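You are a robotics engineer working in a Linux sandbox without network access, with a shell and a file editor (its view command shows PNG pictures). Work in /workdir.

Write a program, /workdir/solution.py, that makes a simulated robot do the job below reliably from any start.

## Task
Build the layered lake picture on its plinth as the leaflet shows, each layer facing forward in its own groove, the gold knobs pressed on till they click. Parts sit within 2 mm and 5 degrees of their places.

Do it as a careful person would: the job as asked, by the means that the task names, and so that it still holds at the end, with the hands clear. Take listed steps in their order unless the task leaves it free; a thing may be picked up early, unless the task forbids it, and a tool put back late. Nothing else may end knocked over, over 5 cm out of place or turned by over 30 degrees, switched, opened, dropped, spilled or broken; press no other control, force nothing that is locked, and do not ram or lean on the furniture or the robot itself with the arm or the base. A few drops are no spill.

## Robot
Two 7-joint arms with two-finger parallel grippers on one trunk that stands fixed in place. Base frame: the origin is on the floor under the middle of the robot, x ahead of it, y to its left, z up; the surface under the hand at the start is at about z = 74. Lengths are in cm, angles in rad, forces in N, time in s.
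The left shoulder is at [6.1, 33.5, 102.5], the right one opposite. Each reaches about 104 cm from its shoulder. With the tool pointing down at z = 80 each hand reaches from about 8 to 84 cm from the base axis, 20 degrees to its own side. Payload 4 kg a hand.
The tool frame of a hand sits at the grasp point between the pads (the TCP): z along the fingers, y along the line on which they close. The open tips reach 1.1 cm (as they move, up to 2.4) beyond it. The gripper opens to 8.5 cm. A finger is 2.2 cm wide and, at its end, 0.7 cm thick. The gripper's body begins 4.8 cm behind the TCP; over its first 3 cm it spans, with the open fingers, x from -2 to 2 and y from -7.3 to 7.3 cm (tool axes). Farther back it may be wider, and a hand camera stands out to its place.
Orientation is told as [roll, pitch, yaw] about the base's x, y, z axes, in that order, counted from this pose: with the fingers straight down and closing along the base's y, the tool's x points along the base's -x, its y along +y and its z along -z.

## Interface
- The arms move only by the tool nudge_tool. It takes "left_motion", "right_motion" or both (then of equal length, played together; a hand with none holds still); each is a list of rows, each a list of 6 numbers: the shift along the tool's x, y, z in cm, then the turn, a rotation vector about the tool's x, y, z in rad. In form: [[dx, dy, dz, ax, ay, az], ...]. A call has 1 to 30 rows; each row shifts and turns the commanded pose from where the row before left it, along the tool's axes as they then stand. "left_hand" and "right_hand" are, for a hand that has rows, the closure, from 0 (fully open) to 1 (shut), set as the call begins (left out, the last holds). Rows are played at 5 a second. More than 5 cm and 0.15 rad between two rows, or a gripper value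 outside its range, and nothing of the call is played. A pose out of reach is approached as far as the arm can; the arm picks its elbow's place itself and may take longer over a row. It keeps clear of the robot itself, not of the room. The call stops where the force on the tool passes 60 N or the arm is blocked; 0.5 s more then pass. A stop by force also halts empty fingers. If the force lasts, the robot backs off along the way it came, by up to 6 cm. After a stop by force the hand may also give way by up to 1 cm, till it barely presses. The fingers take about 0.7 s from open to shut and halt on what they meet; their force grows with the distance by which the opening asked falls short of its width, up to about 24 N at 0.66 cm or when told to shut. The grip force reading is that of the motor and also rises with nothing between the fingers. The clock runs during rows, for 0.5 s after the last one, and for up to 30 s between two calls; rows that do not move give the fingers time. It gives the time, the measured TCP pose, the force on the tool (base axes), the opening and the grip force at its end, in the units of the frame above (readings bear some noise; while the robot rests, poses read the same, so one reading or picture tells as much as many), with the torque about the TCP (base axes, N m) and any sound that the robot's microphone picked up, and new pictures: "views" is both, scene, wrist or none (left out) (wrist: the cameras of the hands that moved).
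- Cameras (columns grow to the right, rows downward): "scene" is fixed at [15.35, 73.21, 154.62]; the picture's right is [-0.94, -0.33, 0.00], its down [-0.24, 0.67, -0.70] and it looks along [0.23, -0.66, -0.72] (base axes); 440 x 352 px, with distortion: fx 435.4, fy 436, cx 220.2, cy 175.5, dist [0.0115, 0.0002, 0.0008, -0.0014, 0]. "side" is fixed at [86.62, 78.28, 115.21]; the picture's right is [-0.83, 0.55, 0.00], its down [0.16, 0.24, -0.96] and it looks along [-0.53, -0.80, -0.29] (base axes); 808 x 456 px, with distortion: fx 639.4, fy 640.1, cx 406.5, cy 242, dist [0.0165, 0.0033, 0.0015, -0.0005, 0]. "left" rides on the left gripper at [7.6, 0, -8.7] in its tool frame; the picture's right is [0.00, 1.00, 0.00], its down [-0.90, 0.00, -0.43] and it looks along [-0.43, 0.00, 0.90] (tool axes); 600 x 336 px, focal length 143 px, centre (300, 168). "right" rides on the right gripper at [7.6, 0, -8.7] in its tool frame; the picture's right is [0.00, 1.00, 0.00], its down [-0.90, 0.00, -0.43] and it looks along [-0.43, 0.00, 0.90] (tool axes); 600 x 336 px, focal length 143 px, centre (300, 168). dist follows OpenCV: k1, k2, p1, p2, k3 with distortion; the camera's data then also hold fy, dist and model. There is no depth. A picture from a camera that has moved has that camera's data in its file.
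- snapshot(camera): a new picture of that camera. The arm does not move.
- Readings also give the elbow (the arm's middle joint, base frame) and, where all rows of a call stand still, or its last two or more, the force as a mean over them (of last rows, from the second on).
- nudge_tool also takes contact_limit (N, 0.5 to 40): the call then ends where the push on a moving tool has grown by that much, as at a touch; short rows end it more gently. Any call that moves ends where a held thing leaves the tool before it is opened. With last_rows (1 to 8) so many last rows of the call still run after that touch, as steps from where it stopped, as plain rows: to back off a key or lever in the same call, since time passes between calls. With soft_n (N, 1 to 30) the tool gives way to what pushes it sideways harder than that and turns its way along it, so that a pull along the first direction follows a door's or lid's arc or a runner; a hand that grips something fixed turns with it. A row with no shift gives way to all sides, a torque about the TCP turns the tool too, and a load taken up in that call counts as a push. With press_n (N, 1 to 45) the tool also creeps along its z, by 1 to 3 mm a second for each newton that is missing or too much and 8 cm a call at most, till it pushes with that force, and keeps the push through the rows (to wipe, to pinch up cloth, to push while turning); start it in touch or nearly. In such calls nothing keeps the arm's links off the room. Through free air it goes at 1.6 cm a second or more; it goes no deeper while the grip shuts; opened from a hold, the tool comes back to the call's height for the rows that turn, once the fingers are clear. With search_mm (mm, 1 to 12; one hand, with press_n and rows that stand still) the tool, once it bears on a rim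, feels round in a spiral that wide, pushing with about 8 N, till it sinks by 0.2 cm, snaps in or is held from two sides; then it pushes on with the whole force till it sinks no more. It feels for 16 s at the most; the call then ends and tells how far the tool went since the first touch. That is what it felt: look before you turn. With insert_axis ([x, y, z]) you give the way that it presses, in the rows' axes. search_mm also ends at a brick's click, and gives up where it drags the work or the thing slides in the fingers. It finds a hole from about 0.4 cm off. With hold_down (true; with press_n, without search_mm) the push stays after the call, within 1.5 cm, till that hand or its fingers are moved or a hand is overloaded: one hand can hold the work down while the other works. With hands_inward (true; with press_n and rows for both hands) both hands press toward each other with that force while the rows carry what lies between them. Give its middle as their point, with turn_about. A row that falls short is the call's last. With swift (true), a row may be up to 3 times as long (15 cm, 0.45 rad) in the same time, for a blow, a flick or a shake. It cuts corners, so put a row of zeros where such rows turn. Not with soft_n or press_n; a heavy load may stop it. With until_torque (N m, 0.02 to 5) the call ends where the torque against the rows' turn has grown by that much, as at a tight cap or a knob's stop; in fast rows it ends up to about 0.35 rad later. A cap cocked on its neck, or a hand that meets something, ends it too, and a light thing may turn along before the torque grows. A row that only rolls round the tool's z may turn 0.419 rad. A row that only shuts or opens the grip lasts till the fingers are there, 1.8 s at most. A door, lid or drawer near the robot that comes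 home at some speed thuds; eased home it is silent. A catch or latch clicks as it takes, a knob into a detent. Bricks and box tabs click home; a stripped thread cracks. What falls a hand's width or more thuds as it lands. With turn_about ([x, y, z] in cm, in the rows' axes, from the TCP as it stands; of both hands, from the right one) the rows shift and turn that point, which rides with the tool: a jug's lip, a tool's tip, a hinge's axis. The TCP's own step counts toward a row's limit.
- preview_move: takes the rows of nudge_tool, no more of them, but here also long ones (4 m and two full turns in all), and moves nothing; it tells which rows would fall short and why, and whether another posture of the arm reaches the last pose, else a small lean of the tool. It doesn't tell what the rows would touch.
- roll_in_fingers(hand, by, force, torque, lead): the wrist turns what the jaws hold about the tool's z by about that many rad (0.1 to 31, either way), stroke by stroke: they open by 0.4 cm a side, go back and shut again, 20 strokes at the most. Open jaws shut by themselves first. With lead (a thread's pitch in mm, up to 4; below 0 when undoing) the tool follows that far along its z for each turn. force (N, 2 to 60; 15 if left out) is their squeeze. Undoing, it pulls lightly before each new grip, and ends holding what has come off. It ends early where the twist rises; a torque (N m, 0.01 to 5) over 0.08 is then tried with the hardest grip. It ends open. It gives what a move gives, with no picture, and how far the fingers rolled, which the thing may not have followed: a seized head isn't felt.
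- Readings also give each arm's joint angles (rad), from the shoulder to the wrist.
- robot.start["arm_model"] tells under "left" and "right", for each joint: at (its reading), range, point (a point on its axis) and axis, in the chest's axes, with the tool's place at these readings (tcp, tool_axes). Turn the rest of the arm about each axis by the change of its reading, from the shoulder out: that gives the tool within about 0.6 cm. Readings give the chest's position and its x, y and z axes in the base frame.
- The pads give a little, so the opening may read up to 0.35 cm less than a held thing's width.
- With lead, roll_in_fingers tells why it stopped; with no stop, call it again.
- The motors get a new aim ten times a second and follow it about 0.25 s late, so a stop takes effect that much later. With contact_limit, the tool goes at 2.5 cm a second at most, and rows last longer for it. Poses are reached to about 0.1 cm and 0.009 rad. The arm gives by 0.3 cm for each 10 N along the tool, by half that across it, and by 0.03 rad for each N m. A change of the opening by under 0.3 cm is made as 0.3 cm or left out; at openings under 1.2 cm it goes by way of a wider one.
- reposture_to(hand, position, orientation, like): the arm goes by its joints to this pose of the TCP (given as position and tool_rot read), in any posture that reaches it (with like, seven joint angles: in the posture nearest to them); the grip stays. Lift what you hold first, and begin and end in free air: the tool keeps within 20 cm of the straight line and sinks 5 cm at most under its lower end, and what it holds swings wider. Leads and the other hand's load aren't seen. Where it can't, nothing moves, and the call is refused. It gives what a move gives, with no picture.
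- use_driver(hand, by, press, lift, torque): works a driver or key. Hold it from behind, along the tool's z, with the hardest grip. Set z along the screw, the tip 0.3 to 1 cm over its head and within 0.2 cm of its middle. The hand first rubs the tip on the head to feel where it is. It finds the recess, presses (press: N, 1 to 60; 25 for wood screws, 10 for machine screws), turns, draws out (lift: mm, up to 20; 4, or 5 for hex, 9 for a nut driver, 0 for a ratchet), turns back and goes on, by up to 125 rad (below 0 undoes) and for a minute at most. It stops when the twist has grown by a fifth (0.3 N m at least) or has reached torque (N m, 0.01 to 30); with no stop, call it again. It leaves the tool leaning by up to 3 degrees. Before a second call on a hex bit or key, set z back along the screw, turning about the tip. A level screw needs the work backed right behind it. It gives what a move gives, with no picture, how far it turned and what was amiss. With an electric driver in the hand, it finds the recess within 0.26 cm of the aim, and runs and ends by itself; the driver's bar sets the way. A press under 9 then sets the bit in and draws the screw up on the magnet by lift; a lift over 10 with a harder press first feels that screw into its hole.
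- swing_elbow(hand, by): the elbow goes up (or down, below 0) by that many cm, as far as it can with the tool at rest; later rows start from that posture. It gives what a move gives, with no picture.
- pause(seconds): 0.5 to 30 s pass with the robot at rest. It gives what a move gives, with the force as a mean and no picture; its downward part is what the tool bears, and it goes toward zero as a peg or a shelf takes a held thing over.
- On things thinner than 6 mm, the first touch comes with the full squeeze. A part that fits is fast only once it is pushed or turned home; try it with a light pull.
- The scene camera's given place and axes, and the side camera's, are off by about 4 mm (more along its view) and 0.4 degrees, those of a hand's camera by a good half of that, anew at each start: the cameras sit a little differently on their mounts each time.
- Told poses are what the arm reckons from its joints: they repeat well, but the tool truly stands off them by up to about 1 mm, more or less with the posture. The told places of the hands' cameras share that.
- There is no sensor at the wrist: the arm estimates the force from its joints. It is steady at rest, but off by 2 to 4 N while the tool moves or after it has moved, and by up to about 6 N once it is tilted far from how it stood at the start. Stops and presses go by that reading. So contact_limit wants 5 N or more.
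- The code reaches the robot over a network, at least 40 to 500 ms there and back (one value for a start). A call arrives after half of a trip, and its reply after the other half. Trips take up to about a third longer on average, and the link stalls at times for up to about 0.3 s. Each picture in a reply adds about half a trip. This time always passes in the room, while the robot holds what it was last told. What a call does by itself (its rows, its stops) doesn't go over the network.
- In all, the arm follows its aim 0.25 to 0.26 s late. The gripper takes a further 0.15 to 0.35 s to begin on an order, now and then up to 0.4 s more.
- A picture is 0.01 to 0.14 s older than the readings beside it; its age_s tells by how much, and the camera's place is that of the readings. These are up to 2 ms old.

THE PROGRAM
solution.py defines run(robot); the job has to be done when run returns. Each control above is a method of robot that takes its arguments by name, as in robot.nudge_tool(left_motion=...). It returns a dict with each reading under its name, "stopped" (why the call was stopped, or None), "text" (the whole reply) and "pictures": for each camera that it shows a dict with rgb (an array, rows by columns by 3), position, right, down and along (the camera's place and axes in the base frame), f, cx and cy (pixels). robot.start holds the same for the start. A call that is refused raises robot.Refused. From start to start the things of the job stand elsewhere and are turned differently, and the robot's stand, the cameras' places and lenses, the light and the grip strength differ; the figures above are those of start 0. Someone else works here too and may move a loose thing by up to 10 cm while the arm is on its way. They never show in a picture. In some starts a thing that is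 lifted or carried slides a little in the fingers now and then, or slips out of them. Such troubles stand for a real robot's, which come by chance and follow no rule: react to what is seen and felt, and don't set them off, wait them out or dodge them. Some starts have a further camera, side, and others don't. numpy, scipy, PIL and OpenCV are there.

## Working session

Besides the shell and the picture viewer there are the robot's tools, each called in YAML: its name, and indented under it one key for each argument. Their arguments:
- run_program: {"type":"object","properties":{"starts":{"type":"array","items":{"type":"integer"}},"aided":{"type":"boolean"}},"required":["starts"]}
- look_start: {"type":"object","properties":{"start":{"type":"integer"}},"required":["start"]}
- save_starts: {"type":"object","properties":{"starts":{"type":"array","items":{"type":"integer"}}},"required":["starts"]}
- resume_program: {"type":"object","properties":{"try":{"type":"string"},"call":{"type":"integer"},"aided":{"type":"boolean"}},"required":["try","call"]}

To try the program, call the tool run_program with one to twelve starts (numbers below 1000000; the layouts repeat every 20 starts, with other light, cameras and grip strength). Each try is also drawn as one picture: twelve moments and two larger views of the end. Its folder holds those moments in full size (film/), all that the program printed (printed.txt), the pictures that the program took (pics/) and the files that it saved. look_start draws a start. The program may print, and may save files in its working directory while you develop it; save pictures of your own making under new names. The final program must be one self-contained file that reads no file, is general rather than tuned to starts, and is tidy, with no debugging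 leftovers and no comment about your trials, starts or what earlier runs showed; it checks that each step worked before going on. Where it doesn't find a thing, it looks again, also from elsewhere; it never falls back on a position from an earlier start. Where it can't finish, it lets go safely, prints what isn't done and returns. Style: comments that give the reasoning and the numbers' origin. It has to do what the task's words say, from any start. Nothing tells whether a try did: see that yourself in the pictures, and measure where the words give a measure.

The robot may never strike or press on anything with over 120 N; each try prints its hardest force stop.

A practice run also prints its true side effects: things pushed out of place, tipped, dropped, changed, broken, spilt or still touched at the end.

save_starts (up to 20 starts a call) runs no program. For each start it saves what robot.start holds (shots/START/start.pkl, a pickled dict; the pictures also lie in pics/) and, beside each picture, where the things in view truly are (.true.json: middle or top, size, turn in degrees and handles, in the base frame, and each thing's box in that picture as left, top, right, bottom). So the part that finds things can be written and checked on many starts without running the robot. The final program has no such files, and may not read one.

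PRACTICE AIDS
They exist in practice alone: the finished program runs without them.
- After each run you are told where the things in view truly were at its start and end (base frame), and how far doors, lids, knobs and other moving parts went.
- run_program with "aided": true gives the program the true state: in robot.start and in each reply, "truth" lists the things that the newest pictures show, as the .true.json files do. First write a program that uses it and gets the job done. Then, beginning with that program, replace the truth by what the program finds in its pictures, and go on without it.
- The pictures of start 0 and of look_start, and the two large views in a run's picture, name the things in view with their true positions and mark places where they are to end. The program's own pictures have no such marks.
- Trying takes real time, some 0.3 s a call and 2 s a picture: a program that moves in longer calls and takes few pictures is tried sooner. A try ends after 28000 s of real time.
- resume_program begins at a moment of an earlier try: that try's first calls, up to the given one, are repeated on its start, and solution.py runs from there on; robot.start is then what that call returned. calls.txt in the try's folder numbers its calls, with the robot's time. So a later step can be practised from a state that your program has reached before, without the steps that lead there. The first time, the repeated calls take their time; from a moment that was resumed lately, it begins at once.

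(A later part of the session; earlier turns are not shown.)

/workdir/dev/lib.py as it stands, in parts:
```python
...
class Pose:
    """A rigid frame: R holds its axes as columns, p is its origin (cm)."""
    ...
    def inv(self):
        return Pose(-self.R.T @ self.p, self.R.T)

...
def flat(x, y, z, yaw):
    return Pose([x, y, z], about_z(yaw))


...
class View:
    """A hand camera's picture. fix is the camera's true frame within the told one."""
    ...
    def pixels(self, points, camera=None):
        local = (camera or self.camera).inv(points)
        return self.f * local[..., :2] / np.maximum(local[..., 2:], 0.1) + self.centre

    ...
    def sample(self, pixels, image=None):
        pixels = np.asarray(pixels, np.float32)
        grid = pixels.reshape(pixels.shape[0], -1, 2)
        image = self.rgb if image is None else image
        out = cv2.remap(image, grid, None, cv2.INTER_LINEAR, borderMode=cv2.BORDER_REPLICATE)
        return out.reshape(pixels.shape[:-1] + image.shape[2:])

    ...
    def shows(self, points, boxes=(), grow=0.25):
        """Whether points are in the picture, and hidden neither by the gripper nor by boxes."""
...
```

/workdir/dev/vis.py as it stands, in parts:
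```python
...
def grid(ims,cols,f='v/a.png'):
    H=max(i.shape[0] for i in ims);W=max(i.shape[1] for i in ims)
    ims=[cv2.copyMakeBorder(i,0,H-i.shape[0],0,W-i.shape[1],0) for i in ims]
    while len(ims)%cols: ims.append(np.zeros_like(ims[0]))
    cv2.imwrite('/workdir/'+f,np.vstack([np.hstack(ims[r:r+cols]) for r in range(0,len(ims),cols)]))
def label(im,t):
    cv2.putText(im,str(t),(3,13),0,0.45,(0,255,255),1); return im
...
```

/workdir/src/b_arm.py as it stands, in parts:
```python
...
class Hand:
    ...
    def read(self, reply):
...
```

run_program:
  starts: [0,6,13]
  aided: true

```text
start 0: the program ran to its end; ended at 67 s after 46 calls; force stops 0; side effects: none; picture: runs/008_start0/film.png
truly, at the start (base frame, cm): picture plinth middle [31.8, 3.7, 75.2], turned 86.0 degrees; grooved frame side middle [46.5, -16.3, 81.5], turned -90.0 degrees; grooved frame side middle [46.5, -23.3, 81.5], turned -90.0 degrees; window mount middle [30.7, 27.7, 79.6], turned -92.0 degrees; reeds layer middle [38.2, 27.5, 79.6], turned -92.0 degrees; boat layer middle [45.8, 27.3, 79.6], turned -92.0 degrees; lake layer middle [26.9, 27.8, 79.6], turned -92.0 degrees; pines layer middle [49.6, 27.2, 79.6], turned -92.0 degrees; mountain layer middle [34.5, 27.6, 79.6], turned -92.0 degrees; sky layer middle [42.0, 27.4, 79.6], turned -92.0 degrees; open top plate middle [39.0, -31.3, 75.9], turned 0.0 degrees; pegged paper rose middle [27.6, -26.4, 76.1], turned -43.0 degrees; pegged paper rose middle [32.4, -9.2, 75.3], turned 166.0 degrees; gold knob middle [38.6, -25.0, 75.8], turned -116.0 degrees; gold knob middle [32.4, -25.3, 75.8], turned 178.0 degrees; picture layer board middle [38.2, 27.5, 75.0], turned -92.0 degrees
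truly, at the end (base frame, cm): picture plinth middle [31.9, 3.7, 75.2], turned 86.0 degrees; grooved frame side middle [30.0, -2.9, 81.5], turned 86.0 degrees; grooved frame side middle [31.0, 10.4, 81.5], turned -94.0 degrees; window mount middle [30.7, 27.7, 79.6], turned -92.0 degrees; reeds layer middle [38.2, 27.5, 79.6], turned -92.0 degrees; boat layer middle [45.8, 27.3, 79.6], turned -92.0 degrees; lake layer middle [26.9, 27.8, 79.6], turned -92.0 degrees; pines layer middle [49.6, 27.2, 79.6], turned -92.0 degrees; mountain layer middle [34.5, 27.6, 79.6], turned -92.0 degrees; sky layer middle [42.0, 27.4, 79.6], turned -92.0 degrees; open top plate middle [39.0, -31.3, 75.9], turned 0.0 degrees; pegged paper rose middle [27.6, -26.4, 76.1], turned -43.0 degrees; pegged paper rose middle [32.4, -9.2, 75.3], turned 166.0 degrees; gold knob middle [38.6, -25.0, 75.8], turned -116.0 degrees; gold knob middle [32.4, -25.3, 75.8], turned 178.0 degrees; cardboard base middle [39.7, -44.3, 74.5], turned 96.0 degrees

start 6: the program ran to its end; ended at 166 s after 102 calls; force stops 0; side effects: none; picture: runs/008_start6/film.png
truly, at the start (base frame, cm): picture plinth middle [55.6, 3.3, 75.2], turned 14.0 degrees; grooved frame side middle [60.3, -16.6, 81.5], turned -91.0 degrees; grooved frame side middle [60.1, -23.6, 81.5], turned -91.0 degrees; window mount middle [44.2, 26.6, 79.6], turned -93.0 degrees; reeds layer middle [51.8, 26.3, 79.6], turned -93.0 degrees; boat layer middle [59.4, 25.9, 79.6], turned -93.0 degrees; lake layer middle [40.4, 26.8, 79.6], turned -93.0 degrees; pines layer middle [63.2, 25.7, 79.6], turned -93.0 degrees; mountain layer middle [48.0, 26.4, 79.6], turned -93.0 degrees; sky layer middle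 [55.6, 26.1, 79.6], turned -93.0 degrees; open top plate middle [52.4, -31.4, 75.9], turned -1.0 degrees; pegged paper rose middle [49.5, -9.8, 74.8], turned 55.0 degrees; pegged paper rose middle [39.1, -25.8, 76.1], turned 37.0 degrees; gold knob middle [56.9, -9.7, 74.9], turned 174.0 degrees; gold knob middle [44.3, -9.8, 74.9], turned -2.0 degrees; picture frame board middle [52.6, -23.6, 75.2], turned -91.0 degrees
truly, at the end (base frame, cm): picture plinth middle [55.6, 3.2, 75.2], turned 13.0 degrees; grooved frame side middle [48.7, 3.0, 81.5], turned 14.0 degrees; grooved frame side middle [61.8, 6.1, 81.5], turned -167.0 degrees; window mount middle [44.2, 26.6, 79.6], turned -93.0 degrees; reeds layer middle [51.8, 26.3, 79.6], turned -93.0 degrees; boat layer middle [59.4, 25.9, 79.6], turned -93.0 degrees; lake layer middle [40.4, 26.8, 79.6], turned -93.0 degrees; pines layer middle [55.1, 5.4, 81.2], turned 13.0 degrees; mountain layer middle [54.8, 6.1, 81.2], turned 13.0 degrees; sky layer middle [54.6, 6.9, 81.2], turned 13.0 degrees; open top plate middle [52.4, -31.4, 75.9], turned -1.0 degrees; pegged paper rose middle [49.5, -9.8, 74.8], turned 55.0 degrees; pegged paper rose middle [39.1, -25.8, 76.1], turned 37.0 degrees; gold knob middle [56.9, -9.7, 74.9], turned 174.0 degrees; gold knob middle [44.3, -9.8, 74.9], turned -2.0 degrees; picture layer board middle [51.8, 26.3, 75.0], turned -93.0 degrees

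start 13: the program ran to its end; ended at 154 s after 102 calls; force stops 0; side effects: none; picture: runs/008_start13/film.png
truly, at the start (base frame, cm): picture plinth middle [43.8, 8.6, 75.2], turned -26.0 degrees; grooved frame side middle [46.9, -10.5, 81.5], turned -86.0 degrees; grooved frame side middle [47.3, -17.5, 81.5], turned -86.0 degrees; window mount middle [31.4, 33.5, 79.6], turned -90.0 degrees; reeds layer middle [39.0, 33.5, 79.6], turned -90.0 degrees; boat layer middle [46.6, 33.5, 79.6], turned -90.0 degrees; lake layer middle [27.6, 33.5, 79.6], turned -90.0 degrees; pines layer middle [50.4, 33.5, 79.6], turned -90.0 degrees; mountain layer middle [35.2, 33.5, 79.6], turned -90.0 degrees; sky layer middle [42.8, 33.5, 79.6], turned -90.0 degrees; open top plate middle [40.4, -26.0, 75.9], turned 4.0 degrees; pegged paper rose middle [24.6, -17.7, 74.8], turned -106.0 degrees; pegged paper rose middle [41.0, -19.3, 76.1], turned -12.0 degrees; gold knob middle [31.6, -16.5, 75.8], turned 115.0 degrees; gold knob middle [22.9, -6.1, 74.9], turned 84.0 degrees; picture layer board middle [39.0, 33.5, 75.0], turned -90.0 degrees
truly, at the end (base frame, cm): picture plinth middle [43.8, 8.5, 75.2], turned -26.0 degrees; grooved frame side middle [38.4, 12.8, 81.5], turned -26.0 degrees; grooved frame side middle [50.4, 6.9, 81.5], turned 153.0 degrees; window mount middle [31.4, 33.5, 79.6], turned -90.0 degrees; reeds layer middle [39.0, 33.5, 79.6], turned -90.0 degrees; boat layer middle [46.6, 33.5, 79.6], turned -90.0 degrees; lake layer middle [27.6, 33.5, 79.6], turned -90.0 degrees; pines layer middle [44.8, 10.5, 81.2], turned -26.0 degrees; mountain layer middle [45.2, 11.2, 81.2], turned -26.0 degrees; sky layer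 middle [45.5, 12.0, 81.2], turned -26.0 degrees; open top plate middle [40.4, -26.0, 75.9], turned 4.0 degrees; pegged paper rose middle [24.6, -17.8, 74.8], turned -107.0 degrees; pegged paper rose middle [41.0, -19.3, 76.1], turned -12.0 degrees; gold knob middle [31.6, -16.5, 75.8], turned 115.0 degrees; gold knob middle [22.9, -6.1, 74.9], turned 84.0 degrees; lake picture leaflet middle [70.9, 4.3, 87.3], turned -89.0 degrees
```

```bash
cd /workdir; for s in 0 6 13; do echo == $s; cat runs/008_start$s/notes.txt | cut -c1-330; done
```

```text
== 0
cal right [-0.   -0.23  0.51] [-0.43  0.17  0.06] [-0.01 -0.03  0.02] 608 608
side seen 5 [-0.05  0.15 -0.01] [-0.08 -0.03  0.29] 59 77
 width 1.4
  held 6 [-0.01 -0.05  0.03] [-0.33 -0.29 -0.01] 59 71
  held 7 [-0.03 -0.05 -0.02] [-0.68  0.19  0.01] 67 71
  plinth 7 [-0.03  0.04  0.11] 0.41 [0.02 0.03] 75 76
  at hover [-0.01  0.03  1.7 ] [ 0.15  0.03 -0.07]
   #22 t33 nudge r {'contact_limit': 6} [29.96 -2.82 86.39] F [ 0.6 -1.9  0.2] w 1.4 stopped in row 7 (right hand): the force on the tool changed by as much as was asked; the commanded pose now lies on the row's line, as far along as the tool got 
  after descent 9 [-0.01  0.02 -0.04] [ 0.07 -0.   -0.07]
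   #24 t35 nudge r {'press_n': 15} [29.85 -2.74 86.3 ] F [-3.9 -4.3 15.7] w 1.4  
  after press 10 [ 0.08  0.15 -0.15] [ 0.12  0.01 -0.06]
  held 10 [-0.07 -0.14  0.02] [-0.92  0.47  0.04] 55 71
  plinth 11 [0.   0.01 0.03] -0.22 [0.02 0.03] 79 82
side stands 11 [ 0.01 -0.05 -0.01] [-1.17 -0.12  0.81] 56 75
side seen 12 [-0.04  0.13  0.  ] [-0.02 -0.06  0.48] 77 77
 width 1.4
  held 13 [-0.03  0.05 -0.03] [-0.11 -0.2   0.01] 70 71
  held 14 [ 0.   -0.1  -0.02] [-0.47 -0.04 -0.01] 70 71
  plinth 14 [ 0.02 -0.06 -0.05] -0.08 [0.01 0.02] 68 68
  at hover [0.12 0.11 1.74] [0.06 0.1  0.06]
   #39 t56 nudge r {'contact_limit': 6} [31.07 10.4  86.26] F [-2.4  1.4  2.1] w 1.4  
  after descent 16 [ 0.01  0.14 -0.18] [-0.2   0.09 -0.03]
   #41 t58 nudge r {'press_n': 15} [31.11 10.45 86.17] F [-4.7 -1.2 13.5] w 1.4  
  after press 17 [-0.04  0.21 -0.28] [ 0.13  0.17 -0.06]
  held 17 [ 0.04 -0.12  0.01] [-0.25 -0.3  -0.03] 70 71
  plinth 18 [-0.01 -0.07 -0.02] 0.13 [0.01 0.02] 70 70
side stands 18 [ 0.01  0.02 -0.16] [-0.51 -0.14  0.59] 74 74
Traceback (most recent call last):
  File "solution.py", line 720, in run
    r.travel(hand_down([35,-45,105],-np.pi/2),104)
    ~~~~~~~~^^^^^^^^^^^^^^^^^^^^^^^^^^^^^^^^^^^^^^
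  File "solution.py", line 276, in travel
    self.arrive(self.play(way[0], opening))
    ~~~~~~~~~~~^^^^^^^^^^^^^^^^^^^^^^^^^^^^
  File "solution.py", line 232, in arrive
    raise Trouble("the %s hand fell short of its aim" % self.side)
<run_path>.Trouble: the right hand fell short of its aim

== 6
   before swing [-0.92  0.58 -1.54  1.59  0.58  1.54  2.5 ]
   #1 t2 swing l {'hand': 'left', 'by': 30} [ 43.73  32.34 106.41] F [ 0.5  0.1 -0.5] w 8.52 left hand out of reach, approached as far as the arm can: row 1 [-0.59  0.24 -0.77  1.59  0.17  1.37  2.95]
cal right [-0.1  -0.03  0.41] [-0.17 -0.1  -0.03] [ 0.05 -0.09  0.01] 607 608
side seen 5 [ 0.08  0.06 -0.01] [-0.02  0.01 -0.1 ] 76 76
 width 1.4
  held 6 [ 0.02  0.04 -0.  ] [ 0.51  0.18 -0.02] 70 71
  held 7 [-0.01 -0.12 -0.  ] [-0.57  0.1   0.  ] 57 70
  plinth 7 [-0.02  0.   -0.04] -0.12 [0.02 0.03] 78 78
  at hover [ 0.05 -0.01  1.62] [ 0.09 -0.07  0.21]
   #24 t42 nudge r {'contact_limit': 6} [48.77  3.17 86.25] F [-1.4 -0.4  1. ] w 1.4 stopped in row 7 (right hand): the force on the tool changed by as much as was asked; the commanded pose now lies on the row's line, as far along as the tool got 
  after descent 9 [ 0.05 -0.02 -0.01] [ 0.05 -0.07  0.21]
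   #26 t44 nudge r {'press_n': 15} [48.81  3.19 86.24] F [-4.1 -3.  15. ] w 1.4  
  after press 10 [ 0.07 -0.   -0.01] [0.04 0.02 0.19]
  held 10 [-0.04  0.09 -0.  ] [0.51 0.2  0.02] 51 70
  plinth 11 [-0.   -0.03  0.  ] -0.12 [0.01 0.03] 80 80
side stands 11 [0.01 0.02 0.03] [-0.05  0.21  0.49] 60 74
side seen 12 [ 0.07  0.08 -0.01] [-0.06 -0.   -0.15] 77 77
 width 1.4
  held 13 [0.   0.04 0.  ] [0.39 0.23 0.01] 71 71
  held 14 [-0.01 -0.07 -0.05] [-0.34  0.16  0.01] 69 71
  plinth 14 [0.03 0.04 0.01] -0.05 [0.01 0.02] 69 69
  at hover [0.09 0.18 1.66] [-0.03  0.04  0.18]
   #41 t66 nudge r {'contact_limit': 6} [61.79  6.14 86.33] F [-0.1 -0.1  0.4] w 1.4 stopped in row 7 (right hand): the force on the tool changed by as much as was asked; the commanded pose now lies on the row's line, as far along as the tool got 
  after descent 16 [ 0.12  0.22 -0.04] [ 0.27 -0.1  -0.32]
   #43 t68 nudge r {'press_n': 15} [61.81  6.14 86.31] F [-2.5 -2.7 13.8] w 1.4  
  after press 17 [ 0.05  0.17 -0.05] [ 0.17  0.05 -0.29]
  held 17 [ 0.01  0.13 -0.02] [ 0.68 -0.12 -0.01] 71 71
  plinth 18 [-0.08 -0.12  0.  ] -0.60 [0.01 0.02] 71 71
side stands 18 [ 0.01  0.02 -0.09] [ 0.53  0.06 -0.01] 74 74
cal left [-0.04 -0.05  0.14] [-0.09 -0.1  -0.06] [-0.09  0.2   0.  ] 419 608
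   before swing [ 0.07  1.08 -1.16  0.93  0.95  1.57  1.75]
   #57 t94 swing l {'hand': 'left', 'by': 30} [62.29  6.68 92.41] F [-1.8 -2.2  0.3] w 8.52 left hand out of reach, approached as far as the arm can: row 1 [ 0.4   0.85 -0.09  0.95  0.07  1.35  2.16]
sky layer 23 [ 0.03 -0.02 -0.03] [0.06 0.01 0.47] [0.05 0.02] 48 50 0.15
 width 0.29
  H [ 0.04 -0.03 10.99] [-0.11 -0.09  0.17]
  plinth 25 [-0.    0.08  0.  ] -0.09 [0.02 0.01] 128 128
  at hover 26 [-0.   -0.01 10.3 ] [ 0.13  0.21 -0.03]
   #68 t111 nudge l {'contact_limit': 5} [54.67  6.99 95.39] F [-0.5  0.6  0.1] w 0.29  
  after entry [0.01 0.02 7.96] [0.11 0.17 0.  ]
   #69 t114 nudge l {'contact_limit': 8} [54.7   6.98 88.84] F [-0.1 -0.6  2.2] w 0.29  
  after slide [0.04 0.   1.41] [-0.1 -0.6  2.2]
mountain layer 28 [-0.07 -0.06 -0.03] [0.08 0.01 0.36] [0.05 0.02] 49 50 0.15
 width 0.29
  H [ 0.  -0.  10.9] [ 0.1  -0.11 -0.17]
  plinth 30 [0.03 0.02 0.  ] 0.08 [0.02 0.01] 128 128
  at hover 31 [-0.03  0.09 10.32] [ 0.14 -0.08  0.16]
   #83 t135 nudge l {'contact_limit': 5} [54.82  6.29 95.27] F [-1.7 -1.2  0.5] w 0.29  
  after entry [-0.01  0.09  7.94] [ 0.   -0.11  0.16]
   #84 t139 nudge l {'contact_limit': 8} [54.84  6.28 88.73] F [-1.8 -0.2  2.6] w 0.29  
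  after slide [0.01 0.1  1.4 ] [-1.8 -0.2  2.6]
pines layer 33 [-0.07 -0.06 -0.05] [0.23 0.01 0.39] [0.06 0.02] 49 51 0.24
 width 0.29
  H [-0.1  -0.05 10.93] [ 0.24  0.16 -0.21]
  plinth 35 [ 0.03 -0.02 -0.02] -0.02 [0.02 0.01] 121 121
  at hover 36 [ 0.17  0.04 10.18] [ 0.04  0.03 -0.34]
   #98 t160 nudge l {'contact_limit': 5} [55.27  5.49 95.29] F [ 0.  -0.5  2.3] w 0.29  
  after entry [0.11 0.02 7.96] [0.   0.   0.18]
   #99 t163 nudge l {'contact_limit': 8} [55.26  5.49 88.82] F [-1.2  2.   1.2] w 0.29  
  after slide [0.1  0.03 1.49] [-1.2  2.   1.2]
== 13
cal right [-0.36 -0.2   0.36] [0.01 0.5  0.22] [-0.24 -0.12  0.01] 605 608
   before swing [ 1.36  0.97  1.08  1.07 -0.81  1.5  -1.74]
   #12 t18 swing r {'hand': 'right', 'by': 30} [41.63 15.81 92.26] F [0.  1.6 0.1] w 8.51 right hand out of reach, approached as far as the arm can: row 1 [ 1.09  0.81  0.35  1.06 -0.26  1.31 -2.04]
side seen 5 [-0.1  -0.21  0.  ] [-0.02 -0.18 -0.19] 51 75
 width 1.41
  held 6 [-0.06  0.04  0.04] [ 0.33 -0.77 -0.01] 53 71
  held 7 [-0.01 -0.05  0.02] [-0.26  0.01 -0.02] 70 70
  plinth 7 [0.05 0.   0.11] 0.28 [0.02 0.5 ] 42 42
  at hover [0.07 0.01 1.66] [-0.47 -0.12 -0.38]
   #23 t34 nudge r {'contact_limit': 6} [38.45 12.75 86.35] F [-1.9  0.2  3.9] w 1.41  
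  after descent 9 [ 0.01  0.14 -0.01] [0.07 0.09 0.05]
   #25 t36 nudge r {'press_n': 15} [38.46 12.76 86.34] F [-3.7 -2.5 15. ] w 1.41  
  after press 10 [ 0.03  0.16 -0.01] [ 0.06 -0.01  0.02]
  held 10 [-0.05  0.01  0.02] [0.23 0.3  0.01] 70 70
  plinth 11 [-0.01  0.09  0.06] -0.35 [0.01 0.03] 80 80
side stands 11 [ 0.01 -0.04 -0.06] [-0.02 -0.67  0.66] 66 73
side seen 12 [-0.13 -0.1  -0.  ] [-0.07 -0.21 -0.34] 55 75
 width 1.41
  held 13 [-0.03 -0.01  0.03] [ 0.13 -0.97 -0.02] 56 70
  held 14 [-0.01 -0.06  0.02] [-0.3   0.01  0.01] 64 70
  plinth 14 [-0.01 -0.1  -0.01] -0.19 [0.01 0.02] 57 59
  at hover [0.17 0.13 1.71] [-0.22 -0.15 -0.2 ]
   #40 t56 nudge r {'contact_limit': 6} [49.9   6.89 87.58] F [0.1 0.5 0.8] w 1.41 stopped in row 5 (right hand): the force on the tool changed by as much as was asked; the commanded pose now lies on the row's line, as far along as the tool got 
  after descent 16 [0.14 0.13 1.28] [-0.17 -0.15 -0.2 ]
   #42 t63 nudge r {'press_n': 12, 'search_mm': 3} [50.33  6.72 86.16] F [-0.4  1.   0.8] w 1.41 the right tool went since the first touch: [0.43, -0.16, -1.42] | stopped in row 2 (right hand): it sank and bears again, or is held from two sides; the commanded pose is now the measured one 
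  after search 17 [-0.11 -0.11 -0.16] [-1.15 -1.48 -0.24]
   #44 t65 nudge r {'press_n': 15} [50.36  6.73 86.15] F [-4.  -2.5 15.6] w 1.41  
  after press 18 [-0.12 -0.15 -0.17] [-1.2  -1.51 -0.25]
  held 18 [-0.04  0.16  0.04] [1.4  0.35 0.01] 60 70
  plinth 19 [ 0.05 -0.1   0.01] -0.35 [0.02 0.02] 68 71
side stands 19 [-0.06 -0.06  0.06] [-0.27 -0.68  0.17] 58 73
cal left [ 0.12 -0.19 -0.27] [0.03 0.12 0.06] [ 0.18  0.24 -0.01] 428 608
sky layer 24 [0.04 0.08 0.  ] [-0.    0.    0.31] [0.09 0.02] 41 56 1.73
 width 0.3
  H [ 0.01  0.02 10.9 ] [ 0.04 -0.13 -0.13]
  plinth 26 [ 0.03  0.01 -0.01] 0.14 [0.02 0.01] 128 128
  at hover 27 [ 0.    0.01 10.27] [-0.15  0.15 -0.01]
   #68 t104 nudge l {'contact_limit': 5} [45.47 12.02 95.38] F [ 1.1 -0.5 -0.6] w 0.3  
  after entry [-0.05 -0.05  7.89] [-0.23  0.23 -0.03]
   #69 t107 nudge l {'contact_limit': 8} [45.43 12.09 88.88] F [ 0.9 -1.9 -0.9] w 0.3  
  after slide [-0.11 -0.    1.39] [ 0.9 -1.9 -0.9]
mountain layer 29 [0.05 0.03 0.  ] [-0.04  0.    0.24] [0.05 0.02] 50 51 0.09
 width 0.3
  H [ 0.08 -0.01 10.88] [ 0.03 -0.25 -0.23]
  plinth 31 [-0.06  0.02 -0.01] 0.10 [0.02 0.01] 129 129
  at hover 32 [ 0.02  0.07 10.3 ] [ 0.04 -0.2  -0.08]
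   #83 t126 nudge l {'contact_limit': 5} [45.   11.49 95.46] F [ 0.6 -1.8 -0.7] w 0.3  
  after entry [-0.    0.06  8.01] [-0.   -0.17 -0.13]
   #84 t129 nudge l {'contact_limit': 8} [44.98 11.45 88.89] F [ 0.8 -1.1 -0.5] w 0.3  
  after slide [-0.    0.02  1.44] [ 0.8 -1.1 -0.5]
pines layer 34 [-0.03  0.09 -0.03] [0.12 0.01 0.26] [0.05 0.02] 53 53 0.10
 width 0.3
  H [-0.05 -0.01 10.86] [0.05 0.05 0.12]
  plinth 36 [ 0.   -0.02 -0.  ] -0.25 [0.02 0.01] 120 121
  at hover 37 [ 0.26  0.06 10.29] [ 0.02  0.01 -0.02]
   #98 t148 nudge l {'contact_limit': 5} [44.86 10.59 95.36] F [ 1.4 -0.9 -0.6] w 0.3  
  after entry [0.09 0.02 7.92] [-0.11  0.   -0.05]
   #99 t151 nudge l {'contact_limit': 8} [44.86 10.55 88.87] F [-0.5 -1.  -0.3] w 0.3  
  after slide [0.09 0.01 1.43] [-0.5 -1.  -0.3]
```

```bash
cd /workdir; cat > dev/lay.py <<'E'
import pickle,json,glob,numpy as np
def layout(s):
    T={}
    for f in glob.glob(f'/workdir/shots/{s}/pics/*.true.json'):
        d=json.load(open(f)); d=d if isinstance(d,list) else d['things']
        for t in d: T[(t['name'],tuple(t['centre']))]=t
    return list(T.values())
if __name__=='__main__':
  for s in range(20):
    T=layout(s); g=lambda n:[t for t in T if t['name']==n]
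    f=lambda t:'(%.0f,%.0f,%.1f y%d t%d)'%(*t['centre'],t['yaw'],t['tilt'])
    print(s,'P',*map(f,g('picture plinth')),'pl',*map(f,g('open top plate')),'K',*map(f,g('gold knob')),'R',*map(f,g('pegged paper rose')),'L',*map(f,g('lake picture leaflet')))
  print({t['name']:t['size'] for s in range(20) for t in layout(s)})
E
python3 dev/lay.py
```

```text
0 P (32,4,75.2 y86 t0) pl (39,-31,75.9 y0 t0) K (39,-25,75.8 y-116 t0) (32,-25,75.8 y178 t0) R (28,-26,76.1 y-43 t0) (32,-9,75.3 y166 t0) L
1 P (56,2,75.2 y80 t0) pl (54,-31,75.9 y0 t0) K (53,-11,75.8 y-52 t0) (41,-20,75.8 y16 t0) R (46,-16,76.1 y-56 t0) (40,-29,76.1 y-170 t0) L
2 P (39,3,75.2 y52 t0) pl (44,-31,75.9 y0 t0) K (27,-26,74.9 y-102 t90) (36,-10,74.9 y178 t90) R (32,-31,76.1 y161 t0) (40,-17,76.4 y44 t5) L
3 P (38,2,75.2 y67 t0) pl (44,-31,75.9 y0 t0) K (31,-29,75.8 y-105 t0) (41,-18,75.8 y70 t0) R (47,-11,76.1 y76 t0) (41,-11,76.1 y-106 t0) L
4 P (43,-3,75.2 y119 t0) pl (39,-37,75.9 y-1 t0) K (26,-31,75.8 y90 t0) (29,-11,75.0 y160 t0) R (30,-20,76.4 y-35 t2) (40,-23,76.1 y178 t0) L (68,-11,87.3 y-82 t0)
5 P (32,1,75.2 y104 t0) pl (39,-31,75.9 y0 t0) K (40,-20,75.8 y-81 t0) (49,-6,75.0 y83 t0) R (27,-31,76.1 y117 t0) (31,-19,76.1 y-130 t0) L (69,-0,87.3 y-97 t0)
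6 P (56,3,75.2 y14 t0) pl (52,-31,75.9 y-1 t0) K (57,-10,74.9 y174 t90) (44,-10,74.9 y-2 t90) R (50,-10,74.8 y55 t62) (39,-26,76.1 y37 t0) L
7 P (43,-13,75.2 y57 t0) pl (45,-46,75.9 y1 t0) K (33,-45,75.8 y143 t0) (46,-27,75.8 y178 t0) R (35,-36,76.1 y-10 t0) (59,-22,75.3 y18 t0) L
8 P (52,-2,75.2 y-83 t0) pl (49,-36,75.9 y0 t0) K (38,-10,75.0 y126 t0) (36,-36,75.8 y106 t0) R (48,-26,76.1 y95 t0) (34,-22,75.3 y-17 t0) L
9 P (36,-9,75.2 y95 t0) pl (44,-41,75.9 y0 t0) K (38,-22,75.8 y27 t0) (44,-30,75.8 y97 t0) R (30,-36,75.3 y45 t0) (31,-24,76.1 y-117 t0) L
10 P (36,-6,75.2 y179 t0) pl (39,-36,75.9 y0 t0) K (27,-31,75.8 y-34 t0) (40,-16,75.8 y152 t0) R (37,-18,75.6 y-39 t62) (30,-23,76.1 y-134 t0) L (70,-5,87.3 y-95 t0)
11 P (37,-11,75.2 y6 t0) pl (39,-47,75.9 y-2 t0) K (40,-24,75.0 y-47 t0) (26,-32,75.8 y148 t0) R (33,-40,76.1 y63 t0) (27,-44,76.1 y-1 t0) L
12 P (46,1,75.2 y180 t0) pl (44,-31,75.9 y0 t0) K (34,-21,75.8 y-101 t0) (48,-9,75.0 y-104 t0) R (29,-22,75.3 y-107 t0) (32,-28,76.1 y135 t0) L
13 P (44,9,75.2 y-26 t0) pl (40,-26,75.9 y4 t0) K (32,-16,75.8 y115 t0) (23,-6,74.9 y84 t87) R (25,-18,74.8 y-106 t61) (41,-19,76.1 y-12 t0) L
14 P (50,2,75.2 y177 t0) pl (54,-31,75.9 y0 t0) K (42,-10,75.0 y-159 t0) (55,-21,75.8 y40 t0) R (53,-10,75.3 y143 t0) (41,-27,76.1 y56 t0) L
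15 P (39,10,75.2 y9 t0) pl (39,-26,75.9 y0 t0) K (23,-10,74.9 y88 t90) (28,-8,75.8 y-158 t0) R (39,-5,74.8 y-22 t62) (47,-1,75.3 y-145 t0) L (68,0,87.3 y-85 t0)
16 P (43,-8,75.2 y-90 t0) pl (42,-41,75.9 y2 t0) K (30,-37,75.8 y-86 t0) (47,-19,74.9 y-6 t90) R (33,-15,75.3 y94 t0) (42,-34,76.1 y115 t0) L
17 P (43,6,75.2 y-75 t0) pl (37,-27,75.9 y-2 t0) K (27,-21,75.8 y178 t0) (25,-10,75.8 y-20 t0) R (31,-1,75.3 y29 t0) (41,-8,76.1 y-83 t0) L
18 P (49,-1,75.2 y13 t0) pl (49,-36,75.9 y0 t0) K (34,-27,75.0 y-112 t0) (48,-28,75.8 y93 t0) R (47,-12,75.3 y-15 t180) (36,-35,76.1 y10 t0) L
19 P (37,-7,75.2 y3 t0) pl (44,-41,75.9 y0 t0) K (32,-39,75.8 y88 t0) (38,-35,75.8 y-36 t0) R (52,-17,75.3 y-73 t0) (30,-18,75.3 y-117 t0) L
{'picture plinth': [18.0, 10.8, 2.4], 'grooved frame side': [1.4, 6.0, 13.0], 'window mount': [12.9, 0.3, 9.6], 'reeds layer': [12.9, 0.3, 9.6], 'boat layer': [12.9, 0.3, 9.6], 'lake layer': [12.9, 0.3, 9.6], 'pines layer': [12.9, 0.3, 9.6], 'mountain layer': [12.9, 0.3, 9.6], 'sky layer': [12.9, 0.3, 9.6], 'open top plate': [16.4, 5.6, 0.7], 'pegged paper rose': [2.4, 2.4, 2.6], 'gold knob': [1.9, 1.9, 2.0], 'picture layer board': [25.0, 28.0, 2.0], 'picture frame board': [25.0, 28.0, 2.4], 'lake picture leaflet': [42.0, 19.3, 26.5]}
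```

View /workdir/runs/008_start13/film.png

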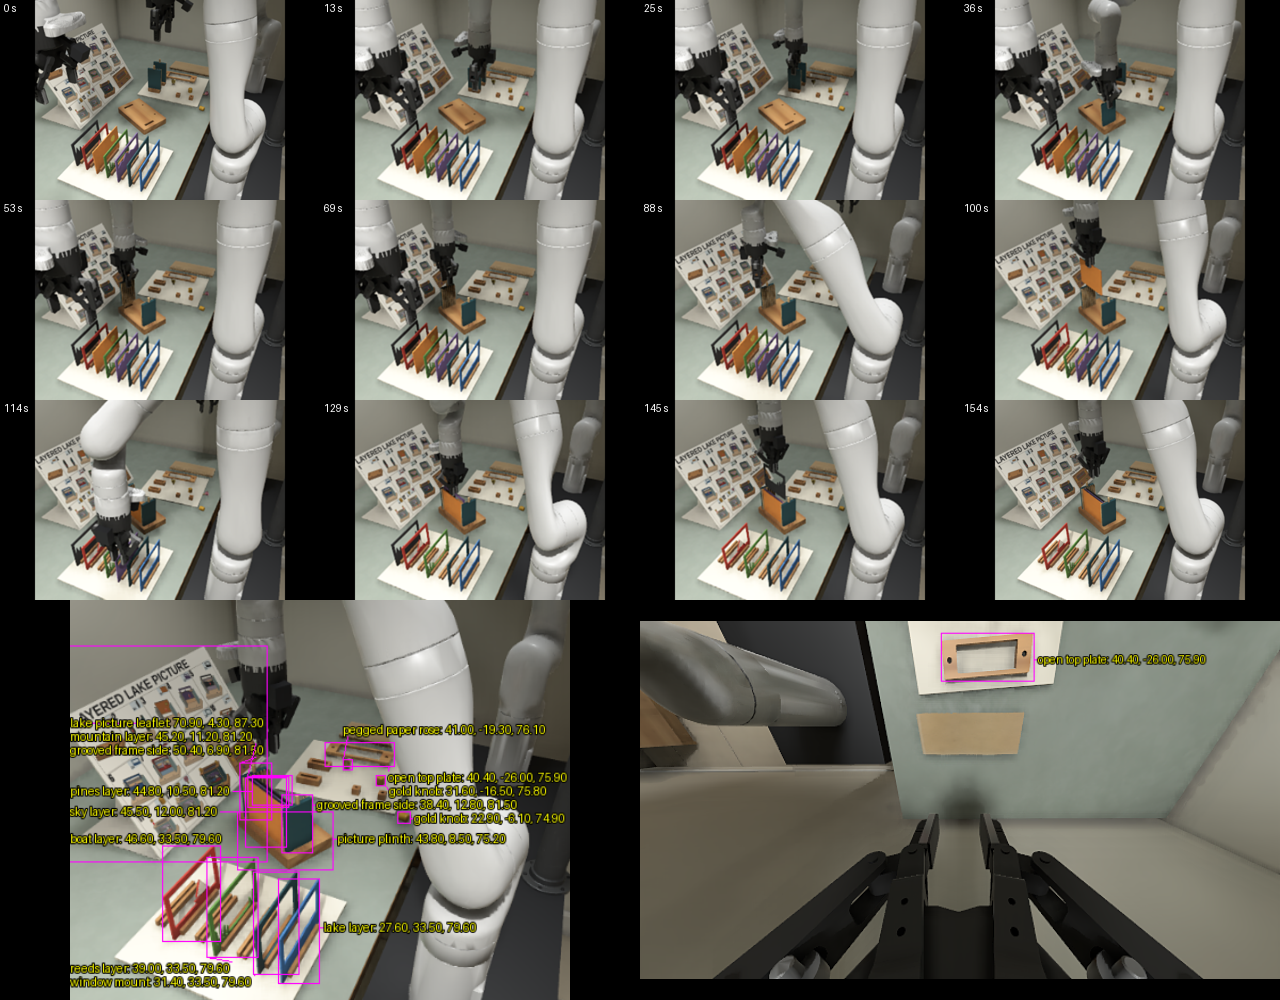

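```bash
cd /workdir; cat > dev/t16.py <<'E'
exec(open('dev/vis.py').read())
sys.path.insert(0,'dev'); from lay import layout
ims=[]
for s in range(20):
    st=pickle.load(open(f'shots/{s}/start.pkl','rb'))
    v=View(st['pictures']['right'],Pose(),8.5)
    im=np.ascontiguousarray(v.rgb[:190,100:500,::-1]).astype(np.uint8)
    ims.append(label(cv2.resize(im,None,fx=.8,fy=.8,interpolation=cv2.INTER_AREA),s))
grid(ims,4)
E
python3 dev/t16.py
```

```text
(no output)
```

View /workdir/v/a.png

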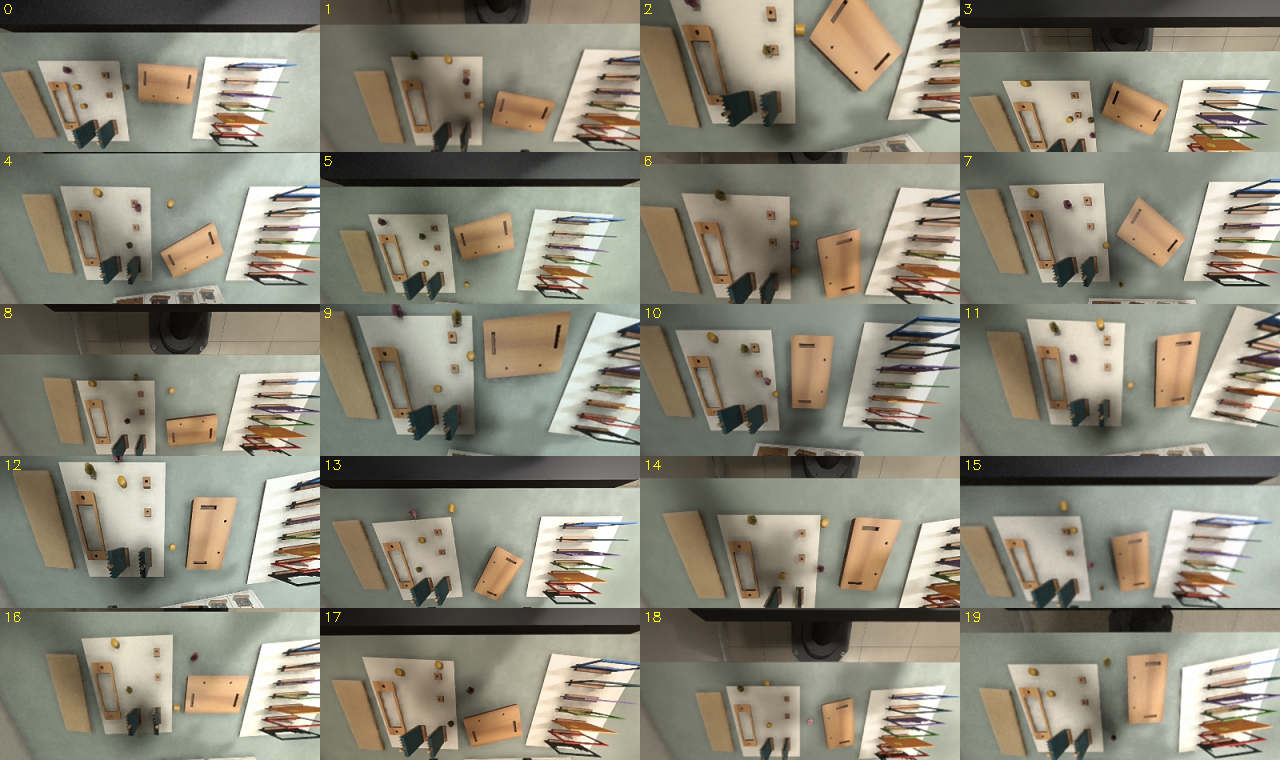

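```bash
cd /workdir; cat > dev/t17.py <<'E'
exec(open('dev/vis.py').read())
sys.path.insert(0,'dev'); from lay import layout
from collections import defaultdict
D=defaultdict(list)
def lc(c): 
    l=np.log(c+4); return np.stack([l[...,0]-l[...,1],l[...,2]-l[...,1],l[...,1]],-1)
for s in range(20):
  st=pickle.load(open(f'shots/{s}/start.pkl','rb')); T=layout(s)
  for cam in ('right','left'):
    v=View(st['pictures'][cam],Pose(),8.5)
    g=np.stack(np.meshgrid(np.arange(22,62,1.),np.arange(-55,55,1.),[74.]),-1).reshape(-1,3); g=g[v.shows(g)]
    c=lc(v.sample(v.pixels(g)[None])[0])
    c=c[(c[:,0]<0.0)&(c[:,0]>-.3)&(abs(c[:,1])<.3)] if (c[:,0]<0).mean()>.2 else c
    tab=np.median(c,0); D['table'].append(tab)
    def add(n,P):
        P=np.reshape(P,(-1,3)); P=P[v.shows(P)]
        if len(P): D[n].append(np.median(lc(v.sample(v.pixels(P)[None])[0]),0)-tab)
    for t in T:
        P=flat(*t['centre'],np.radians(t['yaw'])); n=t['name']
        if t['size'][1]==.3 and cam=='left':
            e=P.inv(v.camera.p)[1]
            if abs(e)>5 and abs(e)<25: add(n,P([[x,np.sign(e)*.15,4.35] for x in range(-4,5)]))
            if abs(e)<12: add(n+' top',P([[x,0,4.8] for x in (-6,-5.5,5.5,6)]))
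        if cam=='right':
            if 'plinth' in n: add(n,P([[x,0,1.2] for x in range(-4,5)]))
            if 'knob' in n: add(n,P([[0,0,.3]]))
            if 'rose' in n:
                p=P([[0,0,.5*(t['tilt']<20)-.5*(t['tilt']>120)]]); 
                if v.shows(p).all(): add('rose green' if (lambda c:c[2]<.8*c[1])(v.sample(v.pixels(p)[None])[0,0]) else 'rose pink',p)
            if 'plate' in n:
                add(n,P([[x,y,.35] for x in (-6.2,6.2) for y in(-1.5,1.5)])); add('board',P([[x,y,-1.1] for x in (-11,-3,3) for y in(6,10,17)])); add('card',P([[0,-13,-1]]))
            if 'side' in n and P.inv(v.camera.p)[0]<-4: add(n,P([[-.7,0,z] for z in (-1,1,3)]))
for n,c in D.items():
    c=np.array(c); print('%-22s'%n,len(c),'u',np.percentile(c[:,0],[0,10,50,90,100]),'v',np.percentile(c[:,1],[0,10,50,90,100]),'L',np.percentile(c[:,2],[0,50,100]))
E
python3 dev/t17.py
```

```text
table                  40 u [-0.09 -0.07 -0.03 -0.    0.09] v [-0.17 -0.11 -0.09 -0.06 -0.05] L [4.84 5.1  5.46]
picture plinth         20 u [0.27 0.28 0.31 0.34 0.35] v [-0.3  -0.28 -0.24 -0.19 -0.18] L [-0.31 -0.11  0.2 ]
grooved frame side     36 u [-0.32 -0.3  -0.21 -0.07  0.02] v [-0.06  0.    0.05  0.08  0.1 ] L [-1.38 -1.09 -0.65]
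open top plate         20 u [0.29 0.31 0.33 0.35 0.36] v [-0.35 -0.34 -0.32 -0.3  -0.29] L [-0.64 -0.35 -0.08]
board                  20 u [0.06 0.07 0.08 0.09 0.09] v [-0.05 -0.04 -0.02 -0.01 -0.01] L [-0.31  0.05  0.32]
card                   20 u [0.18 0.19 0.2  0.21 0.22] v [-0.24 -0.23 -0.22 -0.2  -0.19] L [-0.4  -0.21 -0.02]
rose pink              16 u [0.39 0.45 0.51 0.62 0.77] v [0.1  0.12 0.15 0.17 0.18] L [-1.91 -1.36 -0.27]
rose green             22 u [0.11 0.17 0.2  0.24 1.15] v [-0.94 -0.84 -0.63 -0.4  -0.  ] L [-3.41 -1.01 -0.33]
gold knob              39 u [0.22 0.24 0.26 0.31 0.36] v [-0.97 -0.7  -0.53 -0.42 -0.3 ] L [-0.93 -0.1   0.29]
window mount           10 u [-0.35 -0.27 -0.09  0.03  0.06] v [-0.02  0.    0.03  0.09  0.09] L [-1.42 -0.76  0.24]
window mount top       18 u [-0.28 -0.24 -0.09  0.03  0.04] v [-0.01  0.04  0.06  0.1   0.12] L [-1.47 -0.34  0.51]
reeds layer top        18 u [-0.27 -0.22 -0.11 -0.06 -0.03] v [-0.81 -0.46 -0.26 -0.18 -0.13] L [-0.75 -0.01  0.29]
boat layer             18 u [0.42 0.55 0.78 0.97 1.08] v [-0.44 -0.26 -0.09 -0.05  0.02] L [-1.54 -0.94 -0.5 ]
boat layer top         14 u [0.23 0.33 0.56 0.77 0.87] v [-0.13 -0.09 -0.03 -0.01  0.01] L [-0.94 -0.42 -0.  ]
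pines layer            16 u [-0.05 -0.04  0.    0.05  0.08] v [-0.11 -0.09 -0.05 -0.02 -0.02] L [-1.72 -1.14 -0.71]
pines layer top        5 u [0.   0.01 0.03 0.06 0.07] v [-0.02 -0.01  0.01  0.01  0.01] L [-0.8  -0.44 -0.14]
mountain layer         6 u [0.1  0.11 0.14 0.24 0.3 ] v [0.03 0.06 0.19 0.31 0.31] L [-1.12 -0.4   0.17]
mountain layer top     18 u [0.03 0.11 0.16 0.22 0.3 ] v [0.19 0.2  0.25 0.33 0.38] L [-1.26 -0.18  0.22]
sky layer top          17 u [0.09 0.2  0.28 0.34 0.37] v [-0.41 -0.39 -0.23 -0.19 -0.16] L [-0.16  0.05  0.21]
reeds layer            8 u [-0.21 -0.14 -0.05  0.07  0.08] v [-0.59 -0.58 -0.28 -0.04 -0.01] L [-0.74 -0.26  0.1 ]
lake layer top         16 u [-0.38 -0.33 -0.21 -0.03  0.02] v [0.08 0.12 0.28 0.39 0.43] L [-1.14 -0.06  0.47]
sky layer              12 u [0.26 0.32 0.48 0.54 0.56] v [-0.8  -0.78 -0.67 -0.36 -0.27] L [-0.7 -0.4  0.2]
lake layer             12 u [-0.54 -0.46 -0.34 -0.02  0.01] v [0.   0.09 0.39 0.46 0.47] L [-1.39 -0.54  0.18]
```

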